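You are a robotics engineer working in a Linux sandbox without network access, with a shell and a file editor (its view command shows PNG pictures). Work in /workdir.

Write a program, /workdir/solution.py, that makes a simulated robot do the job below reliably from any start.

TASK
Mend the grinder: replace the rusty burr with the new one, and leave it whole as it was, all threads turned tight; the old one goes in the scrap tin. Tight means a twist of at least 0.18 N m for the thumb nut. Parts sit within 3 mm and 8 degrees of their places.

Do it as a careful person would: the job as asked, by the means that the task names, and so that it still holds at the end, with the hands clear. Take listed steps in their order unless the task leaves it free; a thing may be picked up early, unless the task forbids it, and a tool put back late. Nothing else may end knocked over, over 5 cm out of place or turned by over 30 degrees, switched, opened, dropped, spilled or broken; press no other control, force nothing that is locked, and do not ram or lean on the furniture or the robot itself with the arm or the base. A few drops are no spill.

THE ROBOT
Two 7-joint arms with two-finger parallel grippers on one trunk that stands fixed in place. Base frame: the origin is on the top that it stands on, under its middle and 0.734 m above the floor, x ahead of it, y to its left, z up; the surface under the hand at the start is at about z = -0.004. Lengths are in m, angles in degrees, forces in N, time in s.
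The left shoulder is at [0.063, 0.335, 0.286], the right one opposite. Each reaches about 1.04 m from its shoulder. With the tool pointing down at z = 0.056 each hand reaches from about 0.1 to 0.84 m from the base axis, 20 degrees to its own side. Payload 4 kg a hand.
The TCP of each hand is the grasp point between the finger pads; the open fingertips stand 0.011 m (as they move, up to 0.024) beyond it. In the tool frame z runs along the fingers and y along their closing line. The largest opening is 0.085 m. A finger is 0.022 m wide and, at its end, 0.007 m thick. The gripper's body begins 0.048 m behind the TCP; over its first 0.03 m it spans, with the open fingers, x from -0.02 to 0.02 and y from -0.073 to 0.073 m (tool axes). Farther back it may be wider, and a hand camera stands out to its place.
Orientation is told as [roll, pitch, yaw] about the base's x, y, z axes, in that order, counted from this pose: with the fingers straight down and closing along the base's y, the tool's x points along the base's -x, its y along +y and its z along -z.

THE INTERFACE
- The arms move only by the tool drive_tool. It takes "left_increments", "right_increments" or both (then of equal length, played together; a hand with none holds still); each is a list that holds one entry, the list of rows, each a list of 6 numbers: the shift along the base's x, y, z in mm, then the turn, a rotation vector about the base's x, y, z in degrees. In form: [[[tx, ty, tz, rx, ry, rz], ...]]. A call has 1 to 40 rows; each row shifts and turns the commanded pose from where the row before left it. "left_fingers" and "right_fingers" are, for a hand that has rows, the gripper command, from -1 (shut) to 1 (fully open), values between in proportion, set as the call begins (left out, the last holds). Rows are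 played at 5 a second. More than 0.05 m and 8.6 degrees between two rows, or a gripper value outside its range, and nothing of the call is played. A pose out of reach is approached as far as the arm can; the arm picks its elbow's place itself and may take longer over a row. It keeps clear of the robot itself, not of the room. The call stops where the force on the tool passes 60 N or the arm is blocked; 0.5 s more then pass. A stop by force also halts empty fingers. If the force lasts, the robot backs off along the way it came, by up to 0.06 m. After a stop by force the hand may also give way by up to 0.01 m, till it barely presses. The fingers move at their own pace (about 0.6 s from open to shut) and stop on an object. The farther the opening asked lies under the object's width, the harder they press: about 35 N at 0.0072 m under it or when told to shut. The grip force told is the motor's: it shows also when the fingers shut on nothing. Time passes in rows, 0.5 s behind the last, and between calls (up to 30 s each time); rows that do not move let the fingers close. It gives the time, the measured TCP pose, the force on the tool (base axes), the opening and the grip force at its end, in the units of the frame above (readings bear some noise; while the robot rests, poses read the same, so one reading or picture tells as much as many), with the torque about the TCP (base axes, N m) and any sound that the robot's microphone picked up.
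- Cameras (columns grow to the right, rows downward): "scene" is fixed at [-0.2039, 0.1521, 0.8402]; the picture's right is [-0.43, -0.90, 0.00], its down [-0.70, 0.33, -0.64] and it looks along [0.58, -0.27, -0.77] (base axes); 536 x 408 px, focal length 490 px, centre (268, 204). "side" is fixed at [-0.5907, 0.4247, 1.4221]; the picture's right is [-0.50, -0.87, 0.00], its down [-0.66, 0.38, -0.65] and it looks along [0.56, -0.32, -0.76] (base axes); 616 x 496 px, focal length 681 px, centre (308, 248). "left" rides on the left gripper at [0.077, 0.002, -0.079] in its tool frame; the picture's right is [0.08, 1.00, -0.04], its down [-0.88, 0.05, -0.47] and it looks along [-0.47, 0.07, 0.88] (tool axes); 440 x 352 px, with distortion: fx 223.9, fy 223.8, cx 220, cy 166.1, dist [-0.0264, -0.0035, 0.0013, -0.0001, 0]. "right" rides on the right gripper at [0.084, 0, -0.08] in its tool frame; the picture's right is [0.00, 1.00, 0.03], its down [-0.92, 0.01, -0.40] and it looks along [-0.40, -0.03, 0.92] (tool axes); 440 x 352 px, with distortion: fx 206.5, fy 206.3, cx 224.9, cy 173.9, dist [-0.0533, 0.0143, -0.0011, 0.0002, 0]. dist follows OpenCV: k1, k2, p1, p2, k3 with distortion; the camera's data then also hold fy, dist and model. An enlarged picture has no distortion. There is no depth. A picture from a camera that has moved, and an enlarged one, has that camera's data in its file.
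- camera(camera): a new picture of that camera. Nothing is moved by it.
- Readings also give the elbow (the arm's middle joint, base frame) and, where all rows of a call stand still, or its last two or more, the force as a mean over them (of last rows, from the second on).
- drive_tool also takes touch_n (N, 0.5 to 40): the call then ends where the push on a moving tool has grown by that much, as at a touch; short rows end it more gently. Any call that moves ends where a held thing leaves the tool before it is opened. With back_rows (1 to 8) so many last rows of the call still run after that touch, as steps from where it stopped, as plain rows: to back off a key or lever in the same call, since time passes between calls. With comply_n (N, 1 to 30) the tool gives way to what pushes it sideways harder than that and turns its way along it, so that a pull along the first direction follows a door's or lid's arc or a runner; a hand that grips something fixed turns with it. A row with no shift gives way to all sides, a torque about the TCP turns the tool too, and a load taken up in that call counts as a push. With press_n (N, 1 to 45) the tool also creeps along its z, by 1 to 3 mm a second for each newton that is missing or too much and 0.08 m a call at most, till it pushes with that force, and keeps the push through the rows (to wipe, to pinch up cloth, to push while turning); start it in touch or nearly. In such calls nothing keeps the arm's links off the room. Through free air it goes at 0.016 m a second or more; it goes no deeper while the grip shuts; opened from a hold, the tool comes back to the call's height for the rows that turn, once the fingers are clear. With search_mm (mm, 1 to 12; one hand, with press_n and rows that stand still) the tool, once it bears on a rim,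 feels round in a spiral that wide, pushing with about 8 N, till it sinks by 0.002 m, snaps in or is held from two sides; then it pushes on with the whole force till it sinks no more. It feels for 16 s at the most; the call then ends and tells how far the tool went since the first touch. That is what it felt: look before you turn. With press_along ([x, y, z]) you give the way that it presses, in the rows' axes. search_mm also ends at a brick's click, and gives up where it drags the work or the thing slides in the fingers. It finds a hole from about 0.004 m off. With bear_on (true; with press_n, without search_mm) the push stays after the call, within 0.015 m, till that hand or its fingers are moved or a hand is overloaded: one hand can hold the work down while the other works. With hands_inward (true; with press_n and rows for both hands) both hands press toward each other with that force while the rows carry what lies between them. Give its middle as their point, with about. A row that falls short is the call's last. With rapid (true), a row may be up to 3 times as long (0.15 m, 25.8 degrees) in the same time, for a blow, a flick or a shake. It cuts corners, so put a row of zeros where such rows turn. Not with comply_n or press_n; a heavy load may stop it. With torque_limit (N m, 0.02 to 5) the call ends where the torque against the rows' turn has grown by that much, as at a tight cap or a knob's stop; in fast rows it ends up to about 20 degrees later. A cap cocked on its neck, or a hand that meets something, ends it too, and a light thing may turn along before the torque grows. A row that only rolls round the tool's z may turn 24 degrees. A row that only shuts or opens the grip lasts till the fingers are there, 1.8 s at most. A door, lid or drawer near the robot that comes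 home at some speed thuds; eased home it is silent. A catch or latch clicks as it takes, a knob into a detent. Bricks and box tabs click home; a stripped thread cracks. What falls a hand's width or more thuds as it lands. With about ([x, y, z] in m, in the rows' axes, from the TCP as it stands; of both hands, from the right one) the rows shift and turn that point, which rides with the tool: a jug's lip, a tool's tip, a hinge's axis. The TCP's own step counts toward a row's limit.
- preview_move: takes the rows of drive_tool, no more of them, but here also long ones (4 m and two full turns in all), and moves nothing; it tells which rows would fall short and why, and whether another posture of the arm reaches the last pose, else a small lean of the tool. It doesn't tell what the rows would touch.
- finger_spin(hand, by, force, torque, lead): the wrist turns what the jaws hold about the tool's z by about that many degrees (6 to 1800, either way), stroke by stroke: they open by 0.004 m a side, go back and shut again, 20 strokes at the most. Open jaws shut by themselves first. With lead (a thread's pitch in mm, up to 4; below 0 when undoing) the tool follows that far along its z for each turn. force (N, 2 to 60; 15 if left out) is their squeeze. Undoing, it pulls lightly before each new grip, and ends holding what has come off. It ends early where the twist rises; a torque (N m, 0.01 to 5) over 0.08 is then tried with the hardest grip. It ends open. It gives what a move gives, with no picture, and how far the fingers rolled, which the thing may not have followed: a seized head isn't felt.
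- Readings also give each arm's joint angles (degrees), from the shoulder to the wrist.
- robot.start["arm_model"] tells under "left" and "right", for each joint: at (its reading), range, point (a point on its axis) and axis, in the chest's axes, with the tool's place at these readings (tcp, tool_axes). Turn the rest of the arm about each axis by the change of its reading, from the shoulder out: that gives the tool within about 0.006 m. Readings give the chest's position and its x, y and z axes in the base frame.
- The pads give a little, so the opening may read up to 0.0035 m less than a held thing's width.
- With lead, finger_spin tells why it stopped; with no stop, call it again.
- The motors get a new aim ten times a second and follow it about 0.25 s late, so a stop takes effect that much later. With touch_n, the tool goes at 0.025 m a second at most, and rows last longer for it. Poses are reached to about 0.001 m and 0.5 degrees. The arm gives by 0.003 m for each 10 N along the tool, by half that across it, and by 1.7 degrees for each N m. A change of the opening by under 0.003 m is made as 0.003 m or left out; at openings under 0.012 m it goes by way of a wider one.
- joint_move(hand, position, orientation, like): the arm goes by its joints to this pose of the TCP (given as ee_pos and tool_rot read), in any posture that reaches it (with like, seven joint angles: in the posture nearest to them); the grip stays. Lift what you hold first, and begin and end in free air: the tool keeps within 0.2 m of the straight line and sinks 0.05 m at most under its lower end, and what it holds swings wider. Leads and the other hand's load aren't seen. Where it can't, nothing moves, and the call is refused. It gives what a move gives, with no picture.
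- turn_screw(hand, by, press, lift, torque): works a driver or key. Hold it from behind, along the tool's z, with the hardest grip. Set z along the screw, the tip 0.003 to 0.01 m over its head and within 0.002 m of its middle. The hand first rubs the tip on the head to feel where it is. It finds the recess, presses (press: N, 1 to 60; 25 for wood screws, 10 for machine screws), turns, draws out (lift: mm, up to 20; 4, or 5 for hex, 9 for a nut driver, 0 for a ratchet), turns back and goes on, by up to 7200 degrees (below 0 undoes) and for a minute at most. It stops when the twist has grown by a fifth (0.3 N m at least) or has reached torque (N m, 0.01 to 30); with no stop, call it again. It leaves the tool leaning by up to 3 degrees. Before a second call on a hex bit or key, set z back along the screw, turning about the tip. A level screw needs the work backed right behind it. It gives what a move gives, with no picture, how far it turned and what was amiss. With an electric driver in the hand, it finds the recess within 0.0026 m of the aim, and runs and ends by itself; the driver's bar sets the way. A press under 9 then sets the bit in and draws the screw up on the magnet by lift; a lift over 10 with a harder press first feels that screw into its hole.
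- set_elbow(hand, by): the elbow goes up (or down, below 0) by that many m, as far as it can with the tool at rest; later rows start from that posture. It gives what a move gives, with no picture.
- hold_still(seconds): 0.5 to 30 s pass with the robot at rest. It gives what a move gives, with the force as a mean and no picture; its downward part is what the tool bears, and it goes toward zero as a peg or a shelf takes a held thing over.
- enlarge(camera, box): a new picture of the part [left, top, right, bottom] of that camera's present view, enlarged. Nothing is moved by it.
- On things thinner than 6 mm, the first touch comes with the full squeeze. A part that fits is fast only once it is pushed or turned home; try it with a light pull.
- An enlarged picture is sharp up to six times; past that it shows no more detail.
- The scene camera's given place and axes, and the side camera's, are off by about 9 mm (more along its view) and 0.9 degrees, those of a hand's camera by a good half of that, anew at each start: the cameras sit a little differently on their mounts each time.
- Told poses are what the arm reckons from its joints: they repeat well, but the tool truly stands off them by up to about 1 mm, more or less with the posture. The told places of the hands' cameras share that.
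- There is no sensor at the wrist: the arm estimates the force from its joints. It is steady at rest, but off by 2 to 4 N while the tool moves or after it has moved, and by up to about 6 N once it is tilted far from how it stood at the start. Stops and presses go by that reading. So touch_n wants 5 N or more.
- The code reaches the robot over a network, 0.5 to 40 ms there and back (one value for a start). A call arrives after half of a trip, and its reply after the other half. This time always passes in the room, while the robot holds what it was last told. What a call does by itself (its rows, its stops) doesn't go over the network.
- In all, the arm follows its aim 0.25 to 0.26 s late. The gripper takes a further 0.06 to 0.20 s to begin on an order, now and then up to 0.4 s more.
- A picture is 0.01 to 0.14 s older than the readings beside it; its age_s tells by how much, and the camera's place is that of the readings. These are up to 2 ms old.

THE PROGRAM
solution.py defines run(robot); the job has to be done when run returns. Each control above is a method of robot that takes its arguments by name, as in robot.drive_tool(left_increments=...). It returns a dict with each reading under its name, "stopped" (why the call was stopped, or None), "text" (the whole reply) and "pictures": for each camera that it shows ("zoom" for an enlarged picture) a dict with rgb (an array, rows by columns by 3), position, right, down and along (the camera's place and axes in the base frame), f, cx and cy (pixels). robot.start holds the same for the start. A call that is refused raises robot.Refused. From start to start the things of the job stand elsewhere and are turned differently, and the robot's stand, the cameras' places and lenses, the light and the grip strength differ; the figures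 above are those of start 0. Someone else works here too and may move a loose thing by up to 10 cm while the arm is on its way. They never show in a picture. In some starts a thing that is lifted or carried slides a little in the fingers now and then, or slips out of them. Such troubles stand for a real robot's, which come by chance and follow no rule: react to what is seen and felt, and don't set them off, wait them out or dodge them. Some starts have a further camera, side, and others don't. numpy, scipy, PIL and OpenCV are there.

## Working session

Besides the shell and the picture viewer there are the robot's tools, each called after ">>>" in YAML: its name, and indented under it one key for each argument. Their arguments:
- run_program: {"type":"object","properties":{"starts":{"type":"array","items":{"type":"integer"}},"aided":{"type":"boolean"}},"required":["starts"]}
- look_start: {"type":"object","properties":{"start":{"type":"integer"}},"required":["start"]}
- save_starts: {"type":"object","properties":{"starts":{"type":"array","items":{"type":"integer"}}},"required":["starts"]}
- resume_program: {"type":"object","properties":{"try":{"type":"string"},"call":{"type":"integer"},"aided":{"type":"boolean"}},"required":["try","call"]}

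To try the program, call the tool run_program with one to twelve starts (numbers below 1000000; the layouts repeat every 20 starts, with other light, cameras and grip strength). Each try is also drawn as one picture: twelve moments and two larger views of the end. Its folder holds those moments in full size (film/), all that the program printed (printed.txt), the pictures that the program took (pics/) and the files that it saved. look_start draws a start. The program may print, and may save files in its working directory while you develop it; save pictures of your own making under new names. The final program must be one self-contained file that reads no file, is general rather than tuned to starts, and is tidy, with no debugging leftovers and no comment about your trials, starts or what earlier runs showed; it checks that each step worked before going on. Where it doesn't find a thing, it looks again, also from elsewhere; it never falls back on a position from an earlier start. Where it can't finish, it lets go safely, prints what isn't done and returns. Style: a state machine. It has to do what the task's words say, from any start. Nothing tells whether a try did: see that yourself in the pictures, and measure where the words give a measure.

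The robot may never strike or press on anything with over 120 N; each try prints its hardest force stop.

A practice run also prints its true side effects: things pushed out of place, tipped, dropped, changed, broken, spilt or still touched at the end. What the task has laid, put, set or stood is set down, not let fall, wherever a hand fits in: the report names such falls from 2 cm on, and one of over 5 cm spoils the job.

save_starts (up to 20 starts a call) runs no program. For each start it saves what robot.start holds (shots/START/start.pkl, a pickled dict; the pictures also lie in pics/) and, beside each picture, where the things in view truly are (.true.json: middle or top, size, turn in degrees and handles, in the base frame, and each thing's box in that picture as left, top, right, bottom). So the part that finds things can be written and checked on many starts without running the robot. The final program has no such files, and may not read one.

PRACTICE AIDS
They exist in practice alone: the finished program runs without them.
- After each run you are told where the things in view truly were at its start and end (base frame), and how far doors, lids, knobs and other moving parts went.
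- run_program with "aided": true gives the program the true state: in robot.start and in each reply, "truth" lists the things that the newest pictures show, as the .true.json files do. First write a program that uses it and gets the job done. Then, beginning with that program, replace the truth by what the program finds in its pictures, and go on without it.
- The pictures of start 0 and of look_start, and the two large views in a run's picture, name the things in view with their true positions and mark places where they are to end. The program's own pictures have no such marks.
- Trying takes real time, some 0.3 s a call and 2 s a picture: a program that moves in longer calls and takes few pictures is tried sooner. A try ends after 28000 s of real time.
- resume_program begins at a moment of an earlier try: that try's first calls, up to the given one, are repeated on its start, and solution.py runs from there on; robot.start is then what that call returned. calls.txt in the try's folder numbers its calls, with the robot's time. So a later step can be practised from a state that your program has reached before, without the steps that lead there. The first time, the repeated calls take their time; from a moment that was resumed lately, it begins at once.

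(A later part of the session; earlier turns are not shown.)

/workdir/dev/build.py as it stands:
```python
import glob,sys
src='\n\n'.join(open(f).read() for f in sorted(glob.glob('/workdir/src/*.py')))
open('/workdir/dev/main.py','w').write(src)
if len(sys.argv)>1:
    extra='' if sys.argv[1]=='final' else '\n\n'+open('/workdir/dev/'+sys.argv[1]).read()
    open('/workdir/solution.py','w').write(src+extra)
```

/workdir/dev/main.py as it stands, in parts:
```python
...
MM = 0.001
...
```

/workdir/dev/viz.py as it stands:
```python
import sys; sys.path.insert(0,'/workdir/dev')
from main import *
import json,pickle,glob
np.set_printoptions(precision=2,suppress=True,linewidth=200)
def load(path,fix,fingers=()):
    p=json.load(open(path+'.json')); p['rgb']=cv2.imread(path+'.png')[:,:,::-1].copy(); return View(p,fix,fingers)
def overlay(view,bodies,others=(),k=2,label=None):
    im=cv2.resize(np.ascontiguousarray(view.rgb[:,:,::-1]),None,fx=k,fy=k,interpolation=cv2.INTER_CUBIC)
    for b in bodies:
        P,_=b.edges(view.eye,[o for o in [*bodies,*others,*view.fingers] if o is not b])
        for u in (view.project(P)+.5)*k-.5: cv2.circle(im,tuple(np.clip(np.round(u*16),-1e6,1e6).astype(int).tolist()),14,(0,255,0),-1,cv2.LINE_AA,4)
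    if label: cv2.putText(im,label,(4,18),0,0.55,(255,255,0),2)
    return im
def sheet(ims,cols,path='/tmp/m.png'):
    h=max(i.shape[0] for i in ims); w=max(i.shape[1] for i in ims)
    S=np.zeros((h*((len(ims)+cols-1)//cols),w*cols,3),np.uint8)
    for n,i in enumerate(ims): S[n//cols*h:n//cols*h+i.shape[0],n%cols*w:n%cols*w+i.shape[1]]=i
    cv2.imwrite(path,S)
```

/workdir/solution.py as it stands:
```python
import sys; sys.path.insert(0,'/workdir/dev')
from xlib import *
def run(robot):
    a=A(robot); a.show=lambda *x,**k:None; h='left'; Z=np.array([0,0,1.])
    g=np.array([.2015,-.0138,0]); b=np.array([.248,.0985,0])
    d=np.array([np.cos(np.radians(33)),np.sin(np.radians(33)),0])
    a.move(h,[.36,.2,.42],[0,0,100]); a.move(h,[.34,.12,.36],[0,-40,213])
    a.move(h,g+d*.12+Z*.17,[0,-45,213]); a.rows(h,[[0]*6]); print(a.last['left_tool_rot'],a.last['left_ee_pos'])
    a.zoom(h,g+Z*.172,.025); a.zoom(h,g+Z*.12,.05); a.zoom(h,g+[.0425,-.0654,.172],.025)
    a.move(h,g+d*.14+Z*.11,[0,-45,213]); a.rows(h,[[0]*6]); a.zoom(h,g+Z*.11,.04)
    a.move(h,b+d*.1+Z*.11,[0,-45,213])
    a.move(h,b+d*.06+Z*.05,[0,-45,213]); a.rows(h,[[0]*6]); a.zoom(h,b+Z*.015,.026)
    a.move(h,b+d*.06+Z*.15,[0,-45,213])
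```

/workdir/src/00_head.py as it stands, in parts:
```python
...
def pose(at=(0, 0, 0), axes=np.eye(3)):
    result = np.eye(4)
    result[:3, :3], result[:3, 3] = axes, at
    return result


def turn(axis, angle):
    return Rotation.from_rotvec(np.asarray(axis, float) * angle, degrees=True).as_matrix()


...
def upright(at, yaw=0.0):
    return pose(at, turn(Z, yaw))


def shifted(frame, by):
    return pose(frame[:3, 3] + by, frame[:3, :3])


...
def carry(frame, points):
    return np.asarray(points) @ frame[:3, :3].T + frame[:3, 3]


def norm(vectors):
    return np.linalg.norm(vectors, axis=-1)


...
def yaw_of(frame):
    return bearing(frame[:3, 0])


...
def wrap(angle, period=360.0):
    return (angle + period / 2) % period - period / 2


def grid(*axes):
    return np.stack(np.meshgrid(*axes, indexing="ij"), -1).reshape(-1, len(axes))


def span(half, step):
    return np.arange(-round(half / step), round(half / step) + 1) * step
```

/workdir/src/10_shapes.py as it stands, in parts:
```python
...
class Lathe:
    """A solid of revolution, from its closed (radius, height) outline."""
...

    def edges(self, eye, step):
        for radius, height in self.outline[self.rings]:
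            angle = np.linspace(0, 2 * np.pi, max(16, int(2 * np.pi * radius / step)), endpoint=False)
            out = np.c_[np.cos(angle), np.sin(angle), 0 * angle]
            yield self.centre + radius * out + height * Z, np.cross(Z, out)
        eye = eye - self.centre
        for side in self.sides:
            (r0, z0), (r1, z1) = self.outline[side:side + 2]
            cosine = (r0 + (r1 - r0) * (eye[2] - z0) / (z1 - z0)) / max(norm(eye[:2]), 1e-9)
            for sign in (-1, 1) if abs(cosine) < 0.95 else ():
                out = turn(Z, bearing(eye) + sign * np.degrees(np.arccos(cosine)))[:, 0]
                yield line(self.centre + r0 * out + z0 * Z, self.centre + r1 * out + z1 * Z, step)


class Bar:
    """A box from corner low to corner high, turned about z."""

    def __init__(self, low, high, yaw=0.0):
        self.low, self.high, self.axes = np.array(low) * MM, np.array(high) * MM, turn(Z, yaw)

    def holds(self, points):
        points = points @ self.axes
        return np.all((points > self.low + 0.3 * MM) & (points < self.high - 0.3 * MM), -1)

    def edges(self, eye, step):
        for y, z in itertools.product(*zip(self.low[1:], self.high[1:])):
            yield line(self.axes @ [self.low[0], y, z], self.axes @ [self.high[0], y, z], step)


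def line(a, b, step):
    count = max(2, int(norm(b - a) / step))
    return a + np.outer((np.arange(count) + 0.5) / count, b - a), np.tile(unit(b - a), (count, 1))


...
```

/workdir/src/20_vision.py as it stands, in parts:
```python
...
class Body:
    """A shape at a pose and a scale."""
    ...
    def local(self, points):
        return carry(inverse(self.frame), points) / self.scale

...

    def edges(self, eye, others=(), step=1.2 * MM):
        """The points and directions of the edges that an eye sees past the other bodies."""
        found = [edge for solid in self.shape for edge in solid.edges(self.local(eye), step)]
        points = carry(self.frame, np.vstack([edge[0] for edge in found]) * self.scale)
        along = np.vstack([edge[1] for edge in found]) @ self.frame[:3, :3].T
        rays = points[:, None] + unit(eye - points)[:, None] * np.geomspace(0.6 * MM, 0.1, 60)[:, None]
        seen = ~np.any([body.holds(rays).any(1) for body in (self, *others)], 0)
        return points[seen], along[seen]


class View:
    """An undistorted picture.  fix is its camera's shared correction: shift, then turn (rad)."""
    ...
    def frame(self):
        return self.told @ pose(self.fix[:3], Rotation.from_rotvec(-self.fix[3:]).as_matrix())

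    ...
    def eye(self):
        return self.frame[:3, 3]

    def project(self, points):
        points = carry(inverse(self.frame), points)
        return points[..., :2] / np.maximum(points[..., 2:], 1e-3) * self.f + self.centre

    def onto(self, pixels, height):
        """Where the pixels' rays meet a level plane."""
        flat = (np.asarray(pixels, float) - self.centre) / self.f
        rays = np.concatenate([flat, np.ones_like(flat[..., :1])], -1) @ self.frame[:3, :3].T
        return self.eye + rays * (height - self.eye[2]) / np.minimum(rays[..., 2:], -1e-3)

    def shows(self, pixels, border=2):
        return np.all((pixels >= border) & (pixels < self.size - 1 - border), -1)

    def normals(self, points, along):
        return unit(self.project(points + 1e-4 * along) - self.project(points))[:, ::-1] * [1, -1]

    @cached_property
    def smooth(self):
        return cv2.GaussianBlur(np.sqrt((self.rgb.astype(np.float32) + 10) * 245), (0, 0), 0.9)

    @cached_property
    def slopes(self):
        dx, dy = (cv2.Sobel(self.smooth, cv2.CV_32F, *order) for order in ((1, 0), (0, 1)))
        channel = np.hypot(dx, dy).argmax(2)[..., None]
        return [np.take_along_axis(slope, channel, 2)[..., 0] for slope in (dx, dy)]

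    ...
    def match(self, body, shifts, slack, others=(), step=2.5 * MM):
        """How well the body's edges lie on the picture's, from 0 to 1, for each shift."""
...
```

View /tmp/m.png

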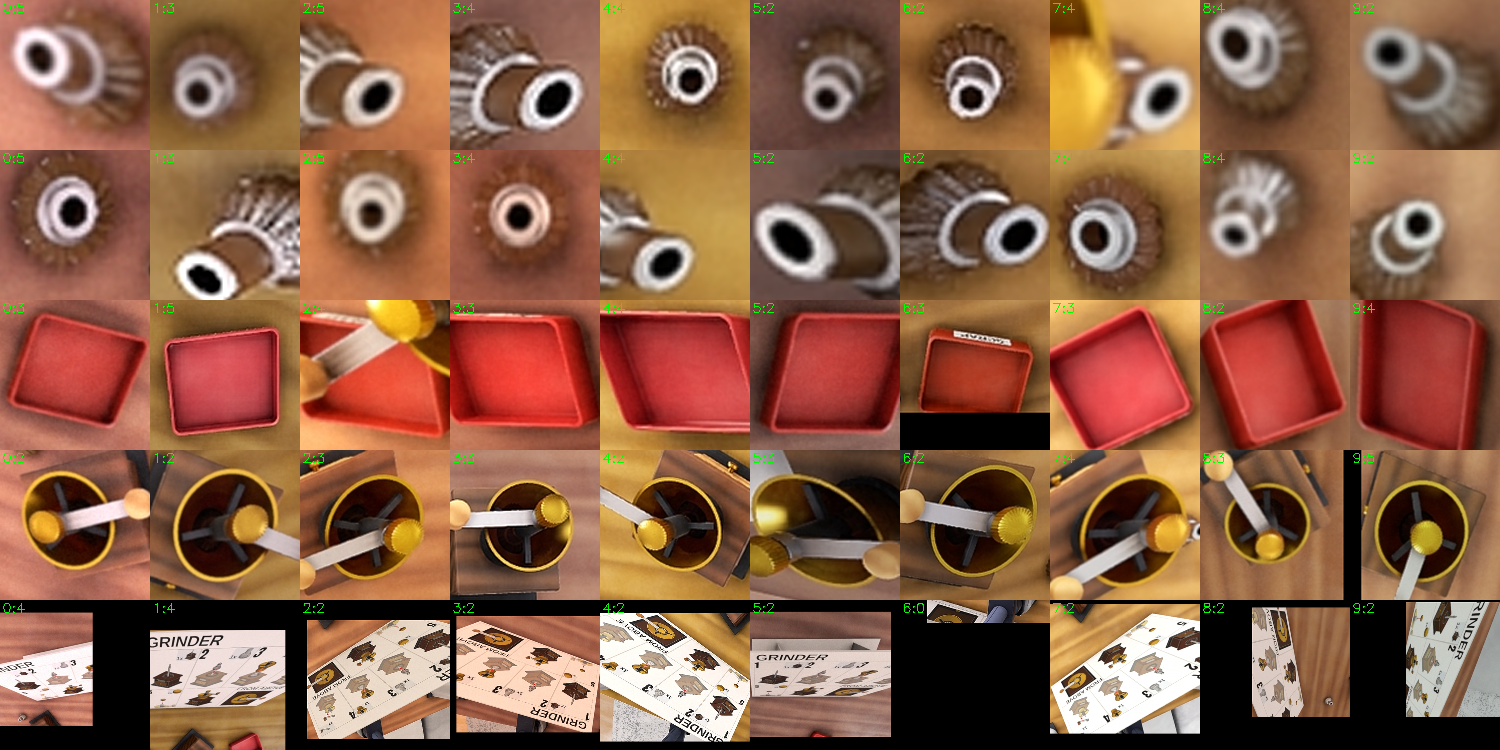

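```bash
cd /workdir; python - <<'E'
import re
s=open('src/10_shapes.py').read()
s=s[:s.index('NUT = [')]
s=s.replace('''    def edges(self, eye, step):
        for radius, height''','''    def distance(self, points):
        """From the cylinder round it."""
        points = points - self.centre
        (_, low), (radius, high) = self.outline.min(0), self.outline.max(0)
        return box_distance(np.stack([norm(points[..., :2]), points[..., 2]], -1), [-radius, low], [radius, high])

    def corners(self):
        return np.vstack([self.centre + np.outer(self.outline[:, 0], turn(Z, yaw)[:, 0])
                          + np.outer(self.outline[:, 1], Z) for yaw in range(0, 360, 30)])

    def edges(self, eye, step):
        for radius, height''')
s=s.replace('''turned about z."""

    def __init__(self, low, high, yaw=0.0):
        self.low, self.high, self.axes = np.array(low) * MM, np.array(high) * MM, turn(Z, yaw)
''','''leant about x and turned about z."""

    def __init__(self, low, high, yaw=0.0, lean=0.0):
        self.low, self.high, self.axes = np.array(low) * MM, np.array(high) * MM, turn(Z, yaw) @ turn(X, lean)
''')
s=s.replace('''    def edges(self, eye, step):
        for y, z in''','''    def distance(self, points):
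        return box_distance(points @ self.axes, self.low, self.high)

    def corners(self):
        return grid(*zip(self.low, self.high)) @ self.axes.T

    def edges(self, eye, step):
        for y, z in''')
s=s.replace('''def line(a, b, step):''','''def box_distance(points, low, high):
    beyond = np.maximum(low - points, points - high)
    return norm(np.maximum(beyond, 0)) + np.minimum(beyond.max(-1), 0)


def line(a, b, step):''')
s+='''NUT = [Lathe([(3, 0), (8.6, 0), (8.6, 3), (12.4, 4), (12.4, 14.8), (11.4, 16), (5, 18.5), (0, 18.5), (0, 14), (3, 14)],
             [0, 1, 3, 4], [3])]
CRANK = [Lathe([(0, 0), (10.1, 0), (10.1, 11.5), (0, 11.5)], [1, 2], [1]),
         Lathe([(0, 3.8), (5.3, 3.8), (6.2, 9), (10.6, 13.5), (10.6, 25.5), (9.3, 28), (4.5, 31), (0, 31)],
               [3, 4], [3], x=80),
         Bar((8, -6.5, 0), (85, 6.5, 3.8))]
HOPPER = [Lathe([(21.8, 0), (24.8, 0), (24.8, 24), (43.35, 56), (40.3, 56), (21.8, 24)], [0, 1, 3, 4], [1, 2]),
          Lathe([(5.2, 42), (9.6, 42), (9.6, 80), (5.2, 80)], [2, 3], [1]),
          *(Bar((10, -2.6, 47), (34, 2.6, 51), yaw) for yaw in (90, 210, 330))]
BURR = [Lathe([(5.2, 0), (17.3, 0), (17.3, 8), (10.8, 20.3), (8.6, 21), (8.6, 37.7), (8, 38.5), (5.2, 38.5)],
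              [0, 1, 2, 3, 5, 7], [2, 4])]
BASE = [Lathe([(25.5, 85), (29.7, 85), (29.7, 92.5), (25.5, 92.5)], [1, 2, 3], []),
        Lathe([(0, 85), (4.6, 85), (4.6, 165), (3, 165), (3, 177), (3, 187), (2, 188.3), (0, 188.3)], [6], [1, 4])]
CASE = [Bar((-65, -65, 0), (65, 65, 10)), Bar((-58, -58, 10), (58, 58, 85))]
TIN = [Bar((-58, -44, 0), (58, 44, 27))]
LEAFLET = [Bar((-210, 0, 0), (210, 4, 305), lean=-29.8), Bar((-210, 0, 0), (210, 193, 4)),
           Bar((-190, 60, 0), (190, 193, 110)), Bar((-190, 110, 110), (190, 170, 200))]
STAND = [Lathe([(0, 0), (57, 0), (57, 30), (0, 30)], [], []), Bar((-100, -40, 20), (70, 40, 115)),
         Bar((-40, -65, 100), (40, 25, 900), yaw=90, lean=-14),
         *(Bar((10, y - 50, 0), (110, y + 50, 200)) for y in (-330, 330))]
'''
open('src/10_shapes.py','w').write(s)
s=open('src/20_vision.py').read()
s=s.replace('''    def edges(self, eye, others=(), step=1.2 * MM):''','''    def distance(self, points):
        points = self.local(points)
        return np.min([solid.distance(points) for solid in self.shape], 0) * self.scale

    def corners(self):
        return carry(self.frame, np.vstack([solid.corners() for solid in self.shape]) * self.scale)

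    @property
    def at(self):
        return self.frame[:3, 3]

    @property
    def middle(self):
        corners = self.corners()
        return (corners.min(0) + corners.max(0)) / 2

    @property
    def radius(self):
        return norm(self.corners() - self.middle).max()

    def moved(self, frame):
        return Body(self.shape, frame, self.scale)

    def edges(self, eye, others=(), step=1.2 * MM):''')
s=s.replace('''    @cached_property
    def smooth(self):''','''    def sample(self, image, points):
        """The image's values where the points are seen, and which of them are in the picture."""
        pixels = self.project(points)
        u, v = np.moveaxis(np.clip(np.round(pixels), 0, self.size - 1).astype(int), -1, 0)
        return image[v, u], self.shows(pixels)

    def covered(self, bodies):
        """The mask of the pixels that these bodies take up."""
        mask = np.zeros(self.rgb.shape[:2], np.uint8)
        for body in bodies:
            for solid in body.shape:
                corners = carry(body.frame, solid.corners() * body.scale)
                pixels = np.clip(self.project(corners), -20000, 20000).astype(np.int32)
                if np.all((corners - self.eye) @ self.frame[:3, 2] > 0.01):
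                    cv2.fillConvexPoly(mask, cv2.convexHull(pixels), 1)
        return mask

    @cached_property
    def smooth(self):''')
open('src/20_vision.py','w').write(s)
E
cat > src/25_find.py <<'E'
def white_of(views):
    """The colour that white has in one camera's pictures."""
    pixels = np.vstack([view.rgb[::3, ::3].reshape(-1, 3) for view in views]).astype(float)
    white = pixels[pixels.min(1) >= np.percentile(pixels.min(1), 96)].mean(0)
    return white / white.max()


def hsv(view, white):
    colours = cv2.blur((view.rgb / white / 255).astype(np.float32), (3, 3))
    return cv2.split(cv2.cvtColor(colours, cv2.COLOR_RGB2HSV))


def outlines(mask):
    return cv2.findContours(mask.astype(np.uint8), cv2.RETR_EXTERNAL, cv2.CHAIN_APPROX_NONE)[0]


def find_leaflet(views, whites, table):
    """The leaflet: its panel looks white from everywhere, and the space just round it does not."""
    masks = []
    for view, white in zip(views, whites):
        _, saturation, value = hsv(view, white)
        paper = cv2.morphologyEx(((saturation < 0.2) & (value > 0.4)).astype(np.uint8), cv2.MORPH_CLOSE, np.ones((7, 7)))
        masks.append(cv2.drawContours(paper, outlines(paper), -1, 1, cv2.FILLED))
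    cell, reach = 6 * MM, 1.2
    ticks = span(reach, cell)

    def whiteness(height):
        votes = [view.sample(mask, grid(ticks, ticks, [table + height])) for view, mask in zip(views, masks)]
        yes, seen = sum(white * shown for white, shown in votes), sum(shown * 1 for _, shown in votes)
        layer = np.clip((yes - 2.0 * (seen - yes)) / np.maximum(seen, 2), -1, 1).reshape(len(ticks), -1)
        return cv2.GaussianBlur(layer, (0, 0), 1.3)

    inner, ends = np.linspace(-0.195, 0.195, 7), np.array([-0.228, 0.228])
    probes = [(height, across, 0.572 * height, weight) for height in (0.015, 0.09, 0.17, 0.25)
              for across, weight in ((inner, 1 / 56), (ends, -1 / 32))]
    probes += [(0.015, inner, -0.02, -1 / 56), (0.28, inner, 0.16, -1 / 56)]
    layers = {height: whiteness(height) for height in {probe[0] for probe in probes}}

    def best(places):
        score, (x, y, yaw) = np.zeros(len(places)), places.T
        cos, sin = np.cos(np.radians(yaw)), np.sin(np.radians(yaw))
        for height, across, back, weight in probes:
            for side in across:
                i, j = (np.clip(np.round((v + reach) / cell), 0, len(ticks) - 1).astype(int)
                        for v in (x + side * cos - back * sin, y + side * sin + back * cos))
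                score += weight * layers[height][i, j]
        return places[score.argmax()], score.max()

    place, _ = best(grid(0.3 + span(0.6, 0.015), span(0.7, 0.015), np.arange(0, 360, 5)))
    place, score = best(place + grid(span(0.015, 0.003), span(0.015, 0.003), span(5, 1)))
    return Body(LEAFLET, upright([*place[:2], table], place[2])), score


def find_tin(views, whites, table):
    """The red patch that is most like a tin in size and outline."""
    found = []
    for view, white in zip(views, whites):
        hue, saturation, value = hsv(view, white)
        red = (abs(wrap(hue + 4)) < 14) & (saturation > 0.55) & (value > 0.15)
        for outline in outlines(cv2.morphologyEx(red.astype(np.uint8), cv2.MORPH_CLOSE, np.ones((5, 5)))):
            rim = view.onto(outline[:, 0], table + 0.02)[:, :2].astype(np.float32)
            middle, (a, b), yaw = cv2.minAreaRect(rim)
            if 0.085 < max(a, b) < 0.16 and 0.06 < min(a, b) < 0.125:
                slant = norm(view.eye[:2] - middle) / (view.eye[2] - table)
                merit = cv2.contourArea(rim) / (a * b) - 0.15 * slant - 0.2 * (not view.shows(outline[:, 0]).all())
                found.append((merit, Body(TIN, upright([*middle, table], yaw + 90 * (b > a)))))
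    merit, tin = max(found, key=lambda entry: entry[0], default=(0, None))
    return tin,merit


def busy_spots(view, height, radius, known, count=6):
    """Places at that height where the picture is rich in edges that no known body explains."""
    size = radius * view.f / (view.eye[2] - height)
    free = cv2.dilate(view.covered([*known, *view.fingers]), np.ones((9, 9))) == 0
    strength = np.clip(np.hypot(*view.slopes) / (8 * view.grain) - 1, 0, 3) * free
    busy = cv2.GaussianBlur(strength, (0, 0), 0.6 * size)
    busy -= cv2.blur(busy, (int(5 * size),) * 2)
    v, u = np.nonzero((busy == cv2.dilate(busy, np.ones((int(size) | 1,) * 2))) & (busy > 0.05))
    order = np.argsort(-busy[v, u])
    spots = view.onto(np.c_[u, v][order], height)
    return spots[norm(spots[:, :2] - [0.3, 0]) < 0.7][:count]


def settle_on(view, body, half, others=()):
    """Slide the body, level, to where its edges match best; give how well they do."""
    step = max(half / 8, 0.5 * MM)
    while True:
        shifts = grid(span(half, step), span(half, step), [0])
        scores = view.match(body, shifts, max(1.5 * step, MM), others)
        body.frame = shifted(body.frame, shifts[scores.argmax()])
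        if step < 0.7 * MM:
            return scores.max()
        half, step = 1.5 * step, max(step / 3, 0.5 * MM)
E
python dev/build.py; cat > /tmp/t4.py <<'E'
import sys,time; sys.path.insert(0,'/workdir/dev')
from viz import *
L=pickle.load(open('dev/layouts.pkl','rb'))
for s in range(10):
    d=pickle.load(open(f'runs/016_start{s}/data.pkl','rb')); T=L[s]
    V=[View(v['pic'],np.zeros(6)) for v in d['views'] if v['tag']=='survey']
    W=[white_of(V[:6])]*6+[white_of(V[6:])]*6; t0=time.time(); zt=-.006
    lf,sc=find_leaflet(V,W,zt); t=T['grinder leaflet']; t1=time.time()
    print(s,W[0],W[6],'leaf %.2f'%sc,((carry(lf.frame,[0,.0965,0])-t['centre'])@lf.frame[:3,:3])[:2]*1000,'%.0f'%wrap(yaw_of(lf.frame)-t['yaw']),end=' ')
    tin,m=find_tin(V,W,zt); t=T['scrap']; print('tin %.2f'%m,(tin.at-t['top'])[:2]*1000,'%.0f'%wrap(yaw_of(tin.frame)-t['yaw'],180),'t %.1f'%(t1-t0))
    known=[Body(STAND,pose()),tin]+([lf] if sc>.4 else [])
    for name,shape,z,mid,rad in (('brass hopper',HOPPER,.085,.06,.043),('burr',BURR,0,.025,.018)):
        C=[]; t0=time.time()
        for v in V:
            for p in busy_spots(v,zt+z+mid,rad,known):
                o=[]
                for k in ((.95,1,1.05) if z else (1,)):
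                    b=Body(shape,upright(p-Z*mid),k); o.append((settle_on(v,b,rad*.8),b))
                C.append(max(o,key=lambda e:e[0]))
        C.sort(key=lambda e:-e[0])
        print('    ',name[-6:],len(C),'t %.1f'%(time.time()-t0),' '.join('%.2f/%.0f'%(q,norm((b.at-T[name]['centre'])[:2])*1000) for q,b in C[:7]))
        known+=[C[0][1],Body(CASE,shifted(C[0][1].frame,-Z*.085))]
E
python /tmp/t4.py
```

```text
0 [1.   0.96 0.98] [1. 1. 1.] leaf 0.76 [-1.67  6.42] -0 tin 0.86 [2.41 4.8 ] 0 t 1.1
     hopper 58 t 7.1 0.50/5 0.38/3 0.25/691 0.24/553 0.21/77 0.20/635 0.19/520
     burr 72 t 0.6 0.58/2 0.56/4 0.54/4 0.52/5 0.51/3 0.47/4 0.28/695
1 [1.   0.93 0.93] [1.   0.96 0.96] leaf 0.86 [-9.  -0.5] 1 tin 0.95 [-7.48 -1.19] 1 t 1.0
     hopper 65 t 7.7 0.48/4 0.40/9 0.28/8 0.28/636 0.26/576 0.25/477 0.21/550
     burr 72 t 0.6 0.52/10 0.49/10 0.37/11 0.34/11 0.32/598 0.31/9 0.29/748
2 [1.   0.94 0.87] [1.   0.95 0.87] leaf 0.74 [-0.91 -0.82] 0 tin 0.92 [-1.65  6.64] -0 t 1.0
     hopper 57 t 6.7 0.41/4 0.40/2 0.39/8 0.25/9 0.21/238 0.20/534 0.15/218
     burr 72 t 0.6 0.60/16 0.43/6 0.38/11 0.38/6 0.36/11 0.29/246 0.28/246
3 [1.   0.99 0.98] [1.   0.86 0.76] leaf 0.75 [0.68 0.5 ] 0 tin 0.90 [-4.75 -1.3 ] 1 t 1.0
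     hopper 52 t 6.1 0.49/6 0.41/6 0.30/7 0.30/7 0.20/7 0.16/348 0.15/203
     burr 72 t 0.6 0.62/7 0.57/8 0.51/4 0.38/4 0.29/425 0.26/364 0.26/4
4 [1.   0.98 0.97] [1.   1.   0.98] leaf 0.65 [0.69 6.68] -1 tin 0.94 [-10.59   6.29] -0 t 1.0
     hopper 61 t 7.2 0.52/9 0.27/18 0.26/479 0.19/187 0.14/87 0.14/55 0.14/336
     burr 72 t 0.6 0.63/5 0.63/5 0.57/4 0.50/20 0.31/680 0.27/358 0.27/359
5 [1.   0.93 0.9 ] [1.   0.97 0.95] leaf 0.85 [1.79 4.38] -1 tin 0.89 [-0.04 -1.97] -0 t 1.0
     hopper 65 t 7.7 0.28/5 0.28/839 0.28/13 0.25/661 0.24/719 0.24/775 0.23/860
     burr 72 t 0.6 0.61/7 0.51/4 0.34/275 0.32/710 0.30/894 0.30/885 0.29/25
6 [1.   0.95 0.92] [1.   0.92 0.88] leaf 0.35 [ 284.  -741.5] 5 tin 0.46 [5.97 6.74] 10 t 1.0
     hopper 47 t 5.6 0.57/1 0.51/2 0.17/99 0.16/90 0.13/46 0.12/362 0.12/557
     burr 72 t 0.6 0.70/1 0.55/3 0.25/2 0.24/139 0.24/355 0.24/584 0.22/637
7 [1. 1. 1.] [1. 1. 1.] leaf 0.71 [5.23 5.21] 0 tin 0.91 [-5.69  7.36] 0 t 1.0
     hopper 52 t 6.1 0.47/9 0.43/10 0.39/6 0.28/8 0.24/547 0.15/272 0.15/208
     burr 72 t 0.6 0.56/8 0.56/8 0.33/9 0.33/7 0.31/702 0.27/675 0.24/156
8 [1.   0.94 0.92] [1.   0.97 0.93] leaf 0.84 [5.   8.72] 1 tin 0.85 [ 7.87 10.88] 0 t 0.9
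     hopper 52 t 6.1 0.39/10 0.32/10 0.24/769 0.24/11 0.22/127 0.20/90 0.19/762
     burr 72 t 0.6 0.48/9 0.45/7 0.43/11 0.40/11 0.29/702 0.27/701 0.26/588
9 [0.98 1.   0.96] [0.98 1.   0.97] leaf 0.79 [ 0.67 -1.24] -1 tin 0.93 [-4.38  7.49] -0 t 0.9
     hopper 51 t 6.0 0.37/6 0.30/10 0.29/10 0.28/7 0.25/8 0.21/611 0.21/630
     burr 72 t 0.6 0.57/12 0.53/3 0.32/836 0.32/644 0.27/198 0.25/787 0.25/357
```

```bash
cd /workdir; for r in 013 014; do echo == $r; python - <<E
import re
for l in open('runs/${r}_start0/printed.txt').read().split('\n')[-75:]:
    m=re.search(r"t ([\d.]+) \[.*?, ([-\d.]+)\] \[.*?, ([-\d.]+)\] F \[.*?, ([-\d.]+)\] M \[.*?, ([-\d.]+)\] w ([\d.]+) ([\d.]+)",l)
    if m: print('|y',m[3],'M',m[5],'g',m[7][:2],end=' ')
    m=re.search(r"'name': '(.*?)'.*'yaw': ([-\d.]+).*'foot_top_z': \[([-\d.]+)",l)
    if m: print('<<',m[1][-5:],m[2],m[3],'>>')
E
done; cat runs/014_start0/solution.py | tail -22
```

```text
== 013
|y -136.3 M 0.02 g 0. |y -136.5 M 0.11 g 0. |y -136.5 M 0.11 g 0. |y -56.4 M 0.08 g 0. << b nut 73.0 -0.007 >>
|y -56.4 M 0.09 g 0. |y -136.5 M 0.05 g 0. |y -136.6 M 0.02 g 0. |y -136.6 M 0.03 g 0. |y -56.6 M -0.03 g 0. << b nut 73.0 -0.007 >>
|y -56.6 M -0.02 g 0. |y -136.5 M 0.14 g 0. |y -136.7 M 0.19 g 0. |y -136.7 M 0.19 g 0. |y -56.6 M 0.03 g 0. << b nut 73.0 -0.007 >>
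|y -56.6 M -0.09 g 0. |y -136.5 M 0.01 g 0. |y -136.6 M 0.02 g 0. |y -136.6 M 0.02 g 0. |y -56.6 M -0.02 g 0. << b nut 73.0 -0.007 >>
|y -56.5 M 0.06 g 0. |y -136.5 M 0.03 g 0. |y -136.7 M 0.07 g 0. |y -136.7 M 0.07 g 0. |y -56.5 M 0.14 g 0. << b nut 73.0 -0.007 >>
|y -56.5 M 0.08 g 0. |y -136.6 M 0.09 g 0. |y -136.7 M 0.1 g 0. |y -136.7 M 0.06 g 0. |y -56.7 M 0.15 g 0. << b nut 73.0 -0.007 >>
|y -56.6 M 0.15 g 0. |y -136.5 M 0.03 g 0. |y -136.7 M 0.17 g 0. |y -136.7 M 0.18 g 0. |y -56.5 M 0.13 g 0. << b nut 73.0 -0.007 >>
|y -56.5 M 0.17 g 0. |y -136.7 M 0.07 g 0. |y -136.8 M 0.06 g 0. |y -136.8 M 0.06 g 0. |y -56.9 M 0.06 g 0. << b nut 73.0 -0.007 >>
|y -56.8 M 0.05 g 0. |y -136.7 M 0.04 g 0. |y -136.6 M -0.06 g 0. |y -136.6 M -0.07 g 0. |y -166.5 M 0.16 g 0. << b nut 73.0 -0.007 >>
<<  base -57.0 -0.004 >>
|y -166.3 M 0.15 g 0. == 014
|y -56.6 M -0.02 g 20 |y -57.0 M 0.02 g 20 |y -56.9 M 0.2 g 20 |y -177.0 M -0.02 g 18 |y -177.2 M 0.07 g 19 |y -57.1 M 0.09 g 19 |y -57.1 M 0.1 g 19 |y -57.0 M 0.1 g 18 |y -57.0 M 0.09 g 0. |y -176.9 M -0.02 g 0. |y -177.1 M 0.02 g 0. |y -177.2 M 0.0 g 16 |y -57.2 M 0.03 g 20 |y -57.2 M 0.03 g 0. |y -176.9 M -0.09 g 0. |y -177.1 M -0.08 g 0. |y -177.1 M 0.01 g 20 |y -56.8 M -0.01 g 20 |y -56.8 M 0.16 g 0. |y -177.1 M 0.1 g 0. |y -177.0 M 0.09 g 0. |y -177.0 M -0.02 g 17 |y -56.9 M 0.05 g 20 |y -56.9 M 0.1 g 0. |y -177.1 M 0.08 g 0. |y -177.2 M 0.04 g 0. |y -177.0 M 0.09 g 17 |y -57.3 M 0.07 g 16 |y -56.9 M 0.09 g 0. |y -177.0 M 0.08 g 0. |y -177.2 M 0.15 g 0. |y -177.2 M 0.14 g 19 |y -57.3 M 0.06 g 20 |y -57.3 M 0.1 g 0. |y -176.7 M 0.02 g 0. |y -176.9 M 0.03 g 0. |y -176.9 M -0.02 g 16 |y 122.2 M 0.14 g 19 <<  base -58.0 -0.004 >>
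|y 122.3 M 0.12 g 20         t=time.time()
        a.rows(h,[np.r_[0,0,dz/n,zt*deg/n]]*n,f'roll {deg}',**kw); print('    ',a.last['left_joint angles'],round(time.time()-t,1))
    def still(): a.rows(h,[[0]*6]*2,'still')
    def T(): a.zoom('left',g+Z*.18,0.03); t=a.T['thumb nut']; print('   nut',t['centre'],t['yaw'],t['tilt'],'base',a.T['grinder base']['yaw'])
    a.show(h); T(); V=[0,0,-57]
    a.move(h,g+Z*0.212,V); T()
    a.move(h,g+Z*0.19,V,step=1,touch_n=5); T()
    if a.T['thumb nut']['centre'][2]>0.186: return
    roll(240); T()
    a.rows(h,[[0,0,-1.5,0,0,0]],'press')
    roll(-240); T()
    a.rows(h,[[0,0,1.5,0,0,0]]*2,'pull'); T()
    a.rows(h,[[0,0,-2.3,0,0,0]],'back')
    for k in range(11):
        a.grip(h,0.034)
        roll(240)
        a.rows(h,[[0,0,-0.62,0,0,0]],'down')
        a.grip(h,0.02)
        roll(-240,torque_limit=0.15); T()
        if a.last['stopped']: break
    a.tr('grinder base')
    a.call(h,'hold_still',seconds=0.5); print(a.last['left_joint angles'])
```

```bash
cd /workdir; cut -c1-200 runs/015_start0/printed.txt | tail -45 | python -c "
import sys,re
for l in sys.stdin:
    m=re.search(r't ([\d.]+) \[.*?, ([-\d.]+)\] \[.*?, ([-\d.]+)\] F \[.*?, ([-\d.]+)\] M \[.*?, ([-\d.]+)\] w ([\d.]+) ([\d.]+)',l)
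    if m: print('|y',m[3],'M',m[5],'g',m[7][:2],end=' ')
    else: print(l.strip()[:170])
"; tail -14 runs/015_start0/solution.py
```

```text
|y 122.3 M 0.12 g 20 nut [0.201, -0.014, 0.18] 27.0 0 base -58.0 crank 4 -58.0
|y 129.5 M 0.13 g 0. 104.67099857330322 [64.4, 16.7, -4.2, 109.9, 1.9, 53.4, -19.0]
nut [0.201, -0.014, 0.178] -36.0 0 base -58.0 crank 0 -58.0
{'stopped': 'the twist at the wrist rose to the torque asked for', 'time': 585.1, 'chest position': [0.0001, -0.0001, 0.2858], 'chest axes': [[1.0, 0.0, 0.0], [0.0, 1.0, 
|y 129.5 M 0.13 g 0. |y 129.5 M 0.14 g 34 |y 126.1 M 0.3 g 35 nut [0.201, -0.014, 0.178] -37.0 0 base -58.0 crank 0 -58.0
|y 122.2 M 0.29 g 34 nut [0.201, -0.014, 0.178] -40.0 0 base -58.0 crank 0 -58.0
|y 118.3 M 0.42 g 35 nut [0.201, -0.014, 0.178] -43.0 0 base -58.0 crank 0 -58.0
|y 114.2 M 0.45 g 35 nut [0.201, -0.014, 0.178] -46.0 0 base -58.0 crank 0 -59.0
|y 110.0 M 0.22 g 34 nut [0.201, -0.014, 0.178] -46.0 0 base -58.0 crank 0 -59.0
|y 106.1 M 0.26 g 35 nut [0.201, -0.014, 0.178] -47.0 0 base -58.0 crank 0 -59.0
|y 102.0 M 0.12 g 35 nut [0.201, -0.014, 0.178] -47.0 0 base -58.0 crank 0 -59.0
|y 97.9 M 0.32 g 35 nut [0.201, -0.014, 0.178] -47.0 0 base -58.0 crank 0 -59.0
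|y 93.8 M 0.16 g 34 nut [0.201, -0.014, 0.178] -47.0 0 base -58.0 crank 0 -59.0
|y 89.8 M 0.3 g 34 nut [0.201, -0.014, 0.178] -47.0 0 base -58.0 crank 0 -59.0
        a.rows(h,[np.r_[0,0,dz/n,zt*deg/n]]*n,f'roll {deg}',**kw)
    def T(): a.zoom('left',g+Z*.18,0.03); t=a.T['thumb nut']; print('   nut',t['centre'],t['yaw'],t['tilt'],'base',a.T['grinder base']['yaw'],'crank',a.T['grinder crank']['tilt'],a.T['grinder crank']['yaw'])
    a.show(h); T()
    for k in range(3):
        t=time.time()
        a.call(h,'finger_spin',hand=h,by=1800,force=15,lead=1.0,torque=0.25); print(time.time()-t, a.last['left_joint angles'])
        txt=a.last['text']; st=a.last['stopped']
        T()
        if st: break
    print({k:v for k,v in a.last.items() if k not in ('text','truth') and not k.startswith(('left_','right_'))})
    a.call(h,'hold_still',seconds=0.5)
    a.grip(h,0)
    for k in range(10):
        roll(-4); T()
```

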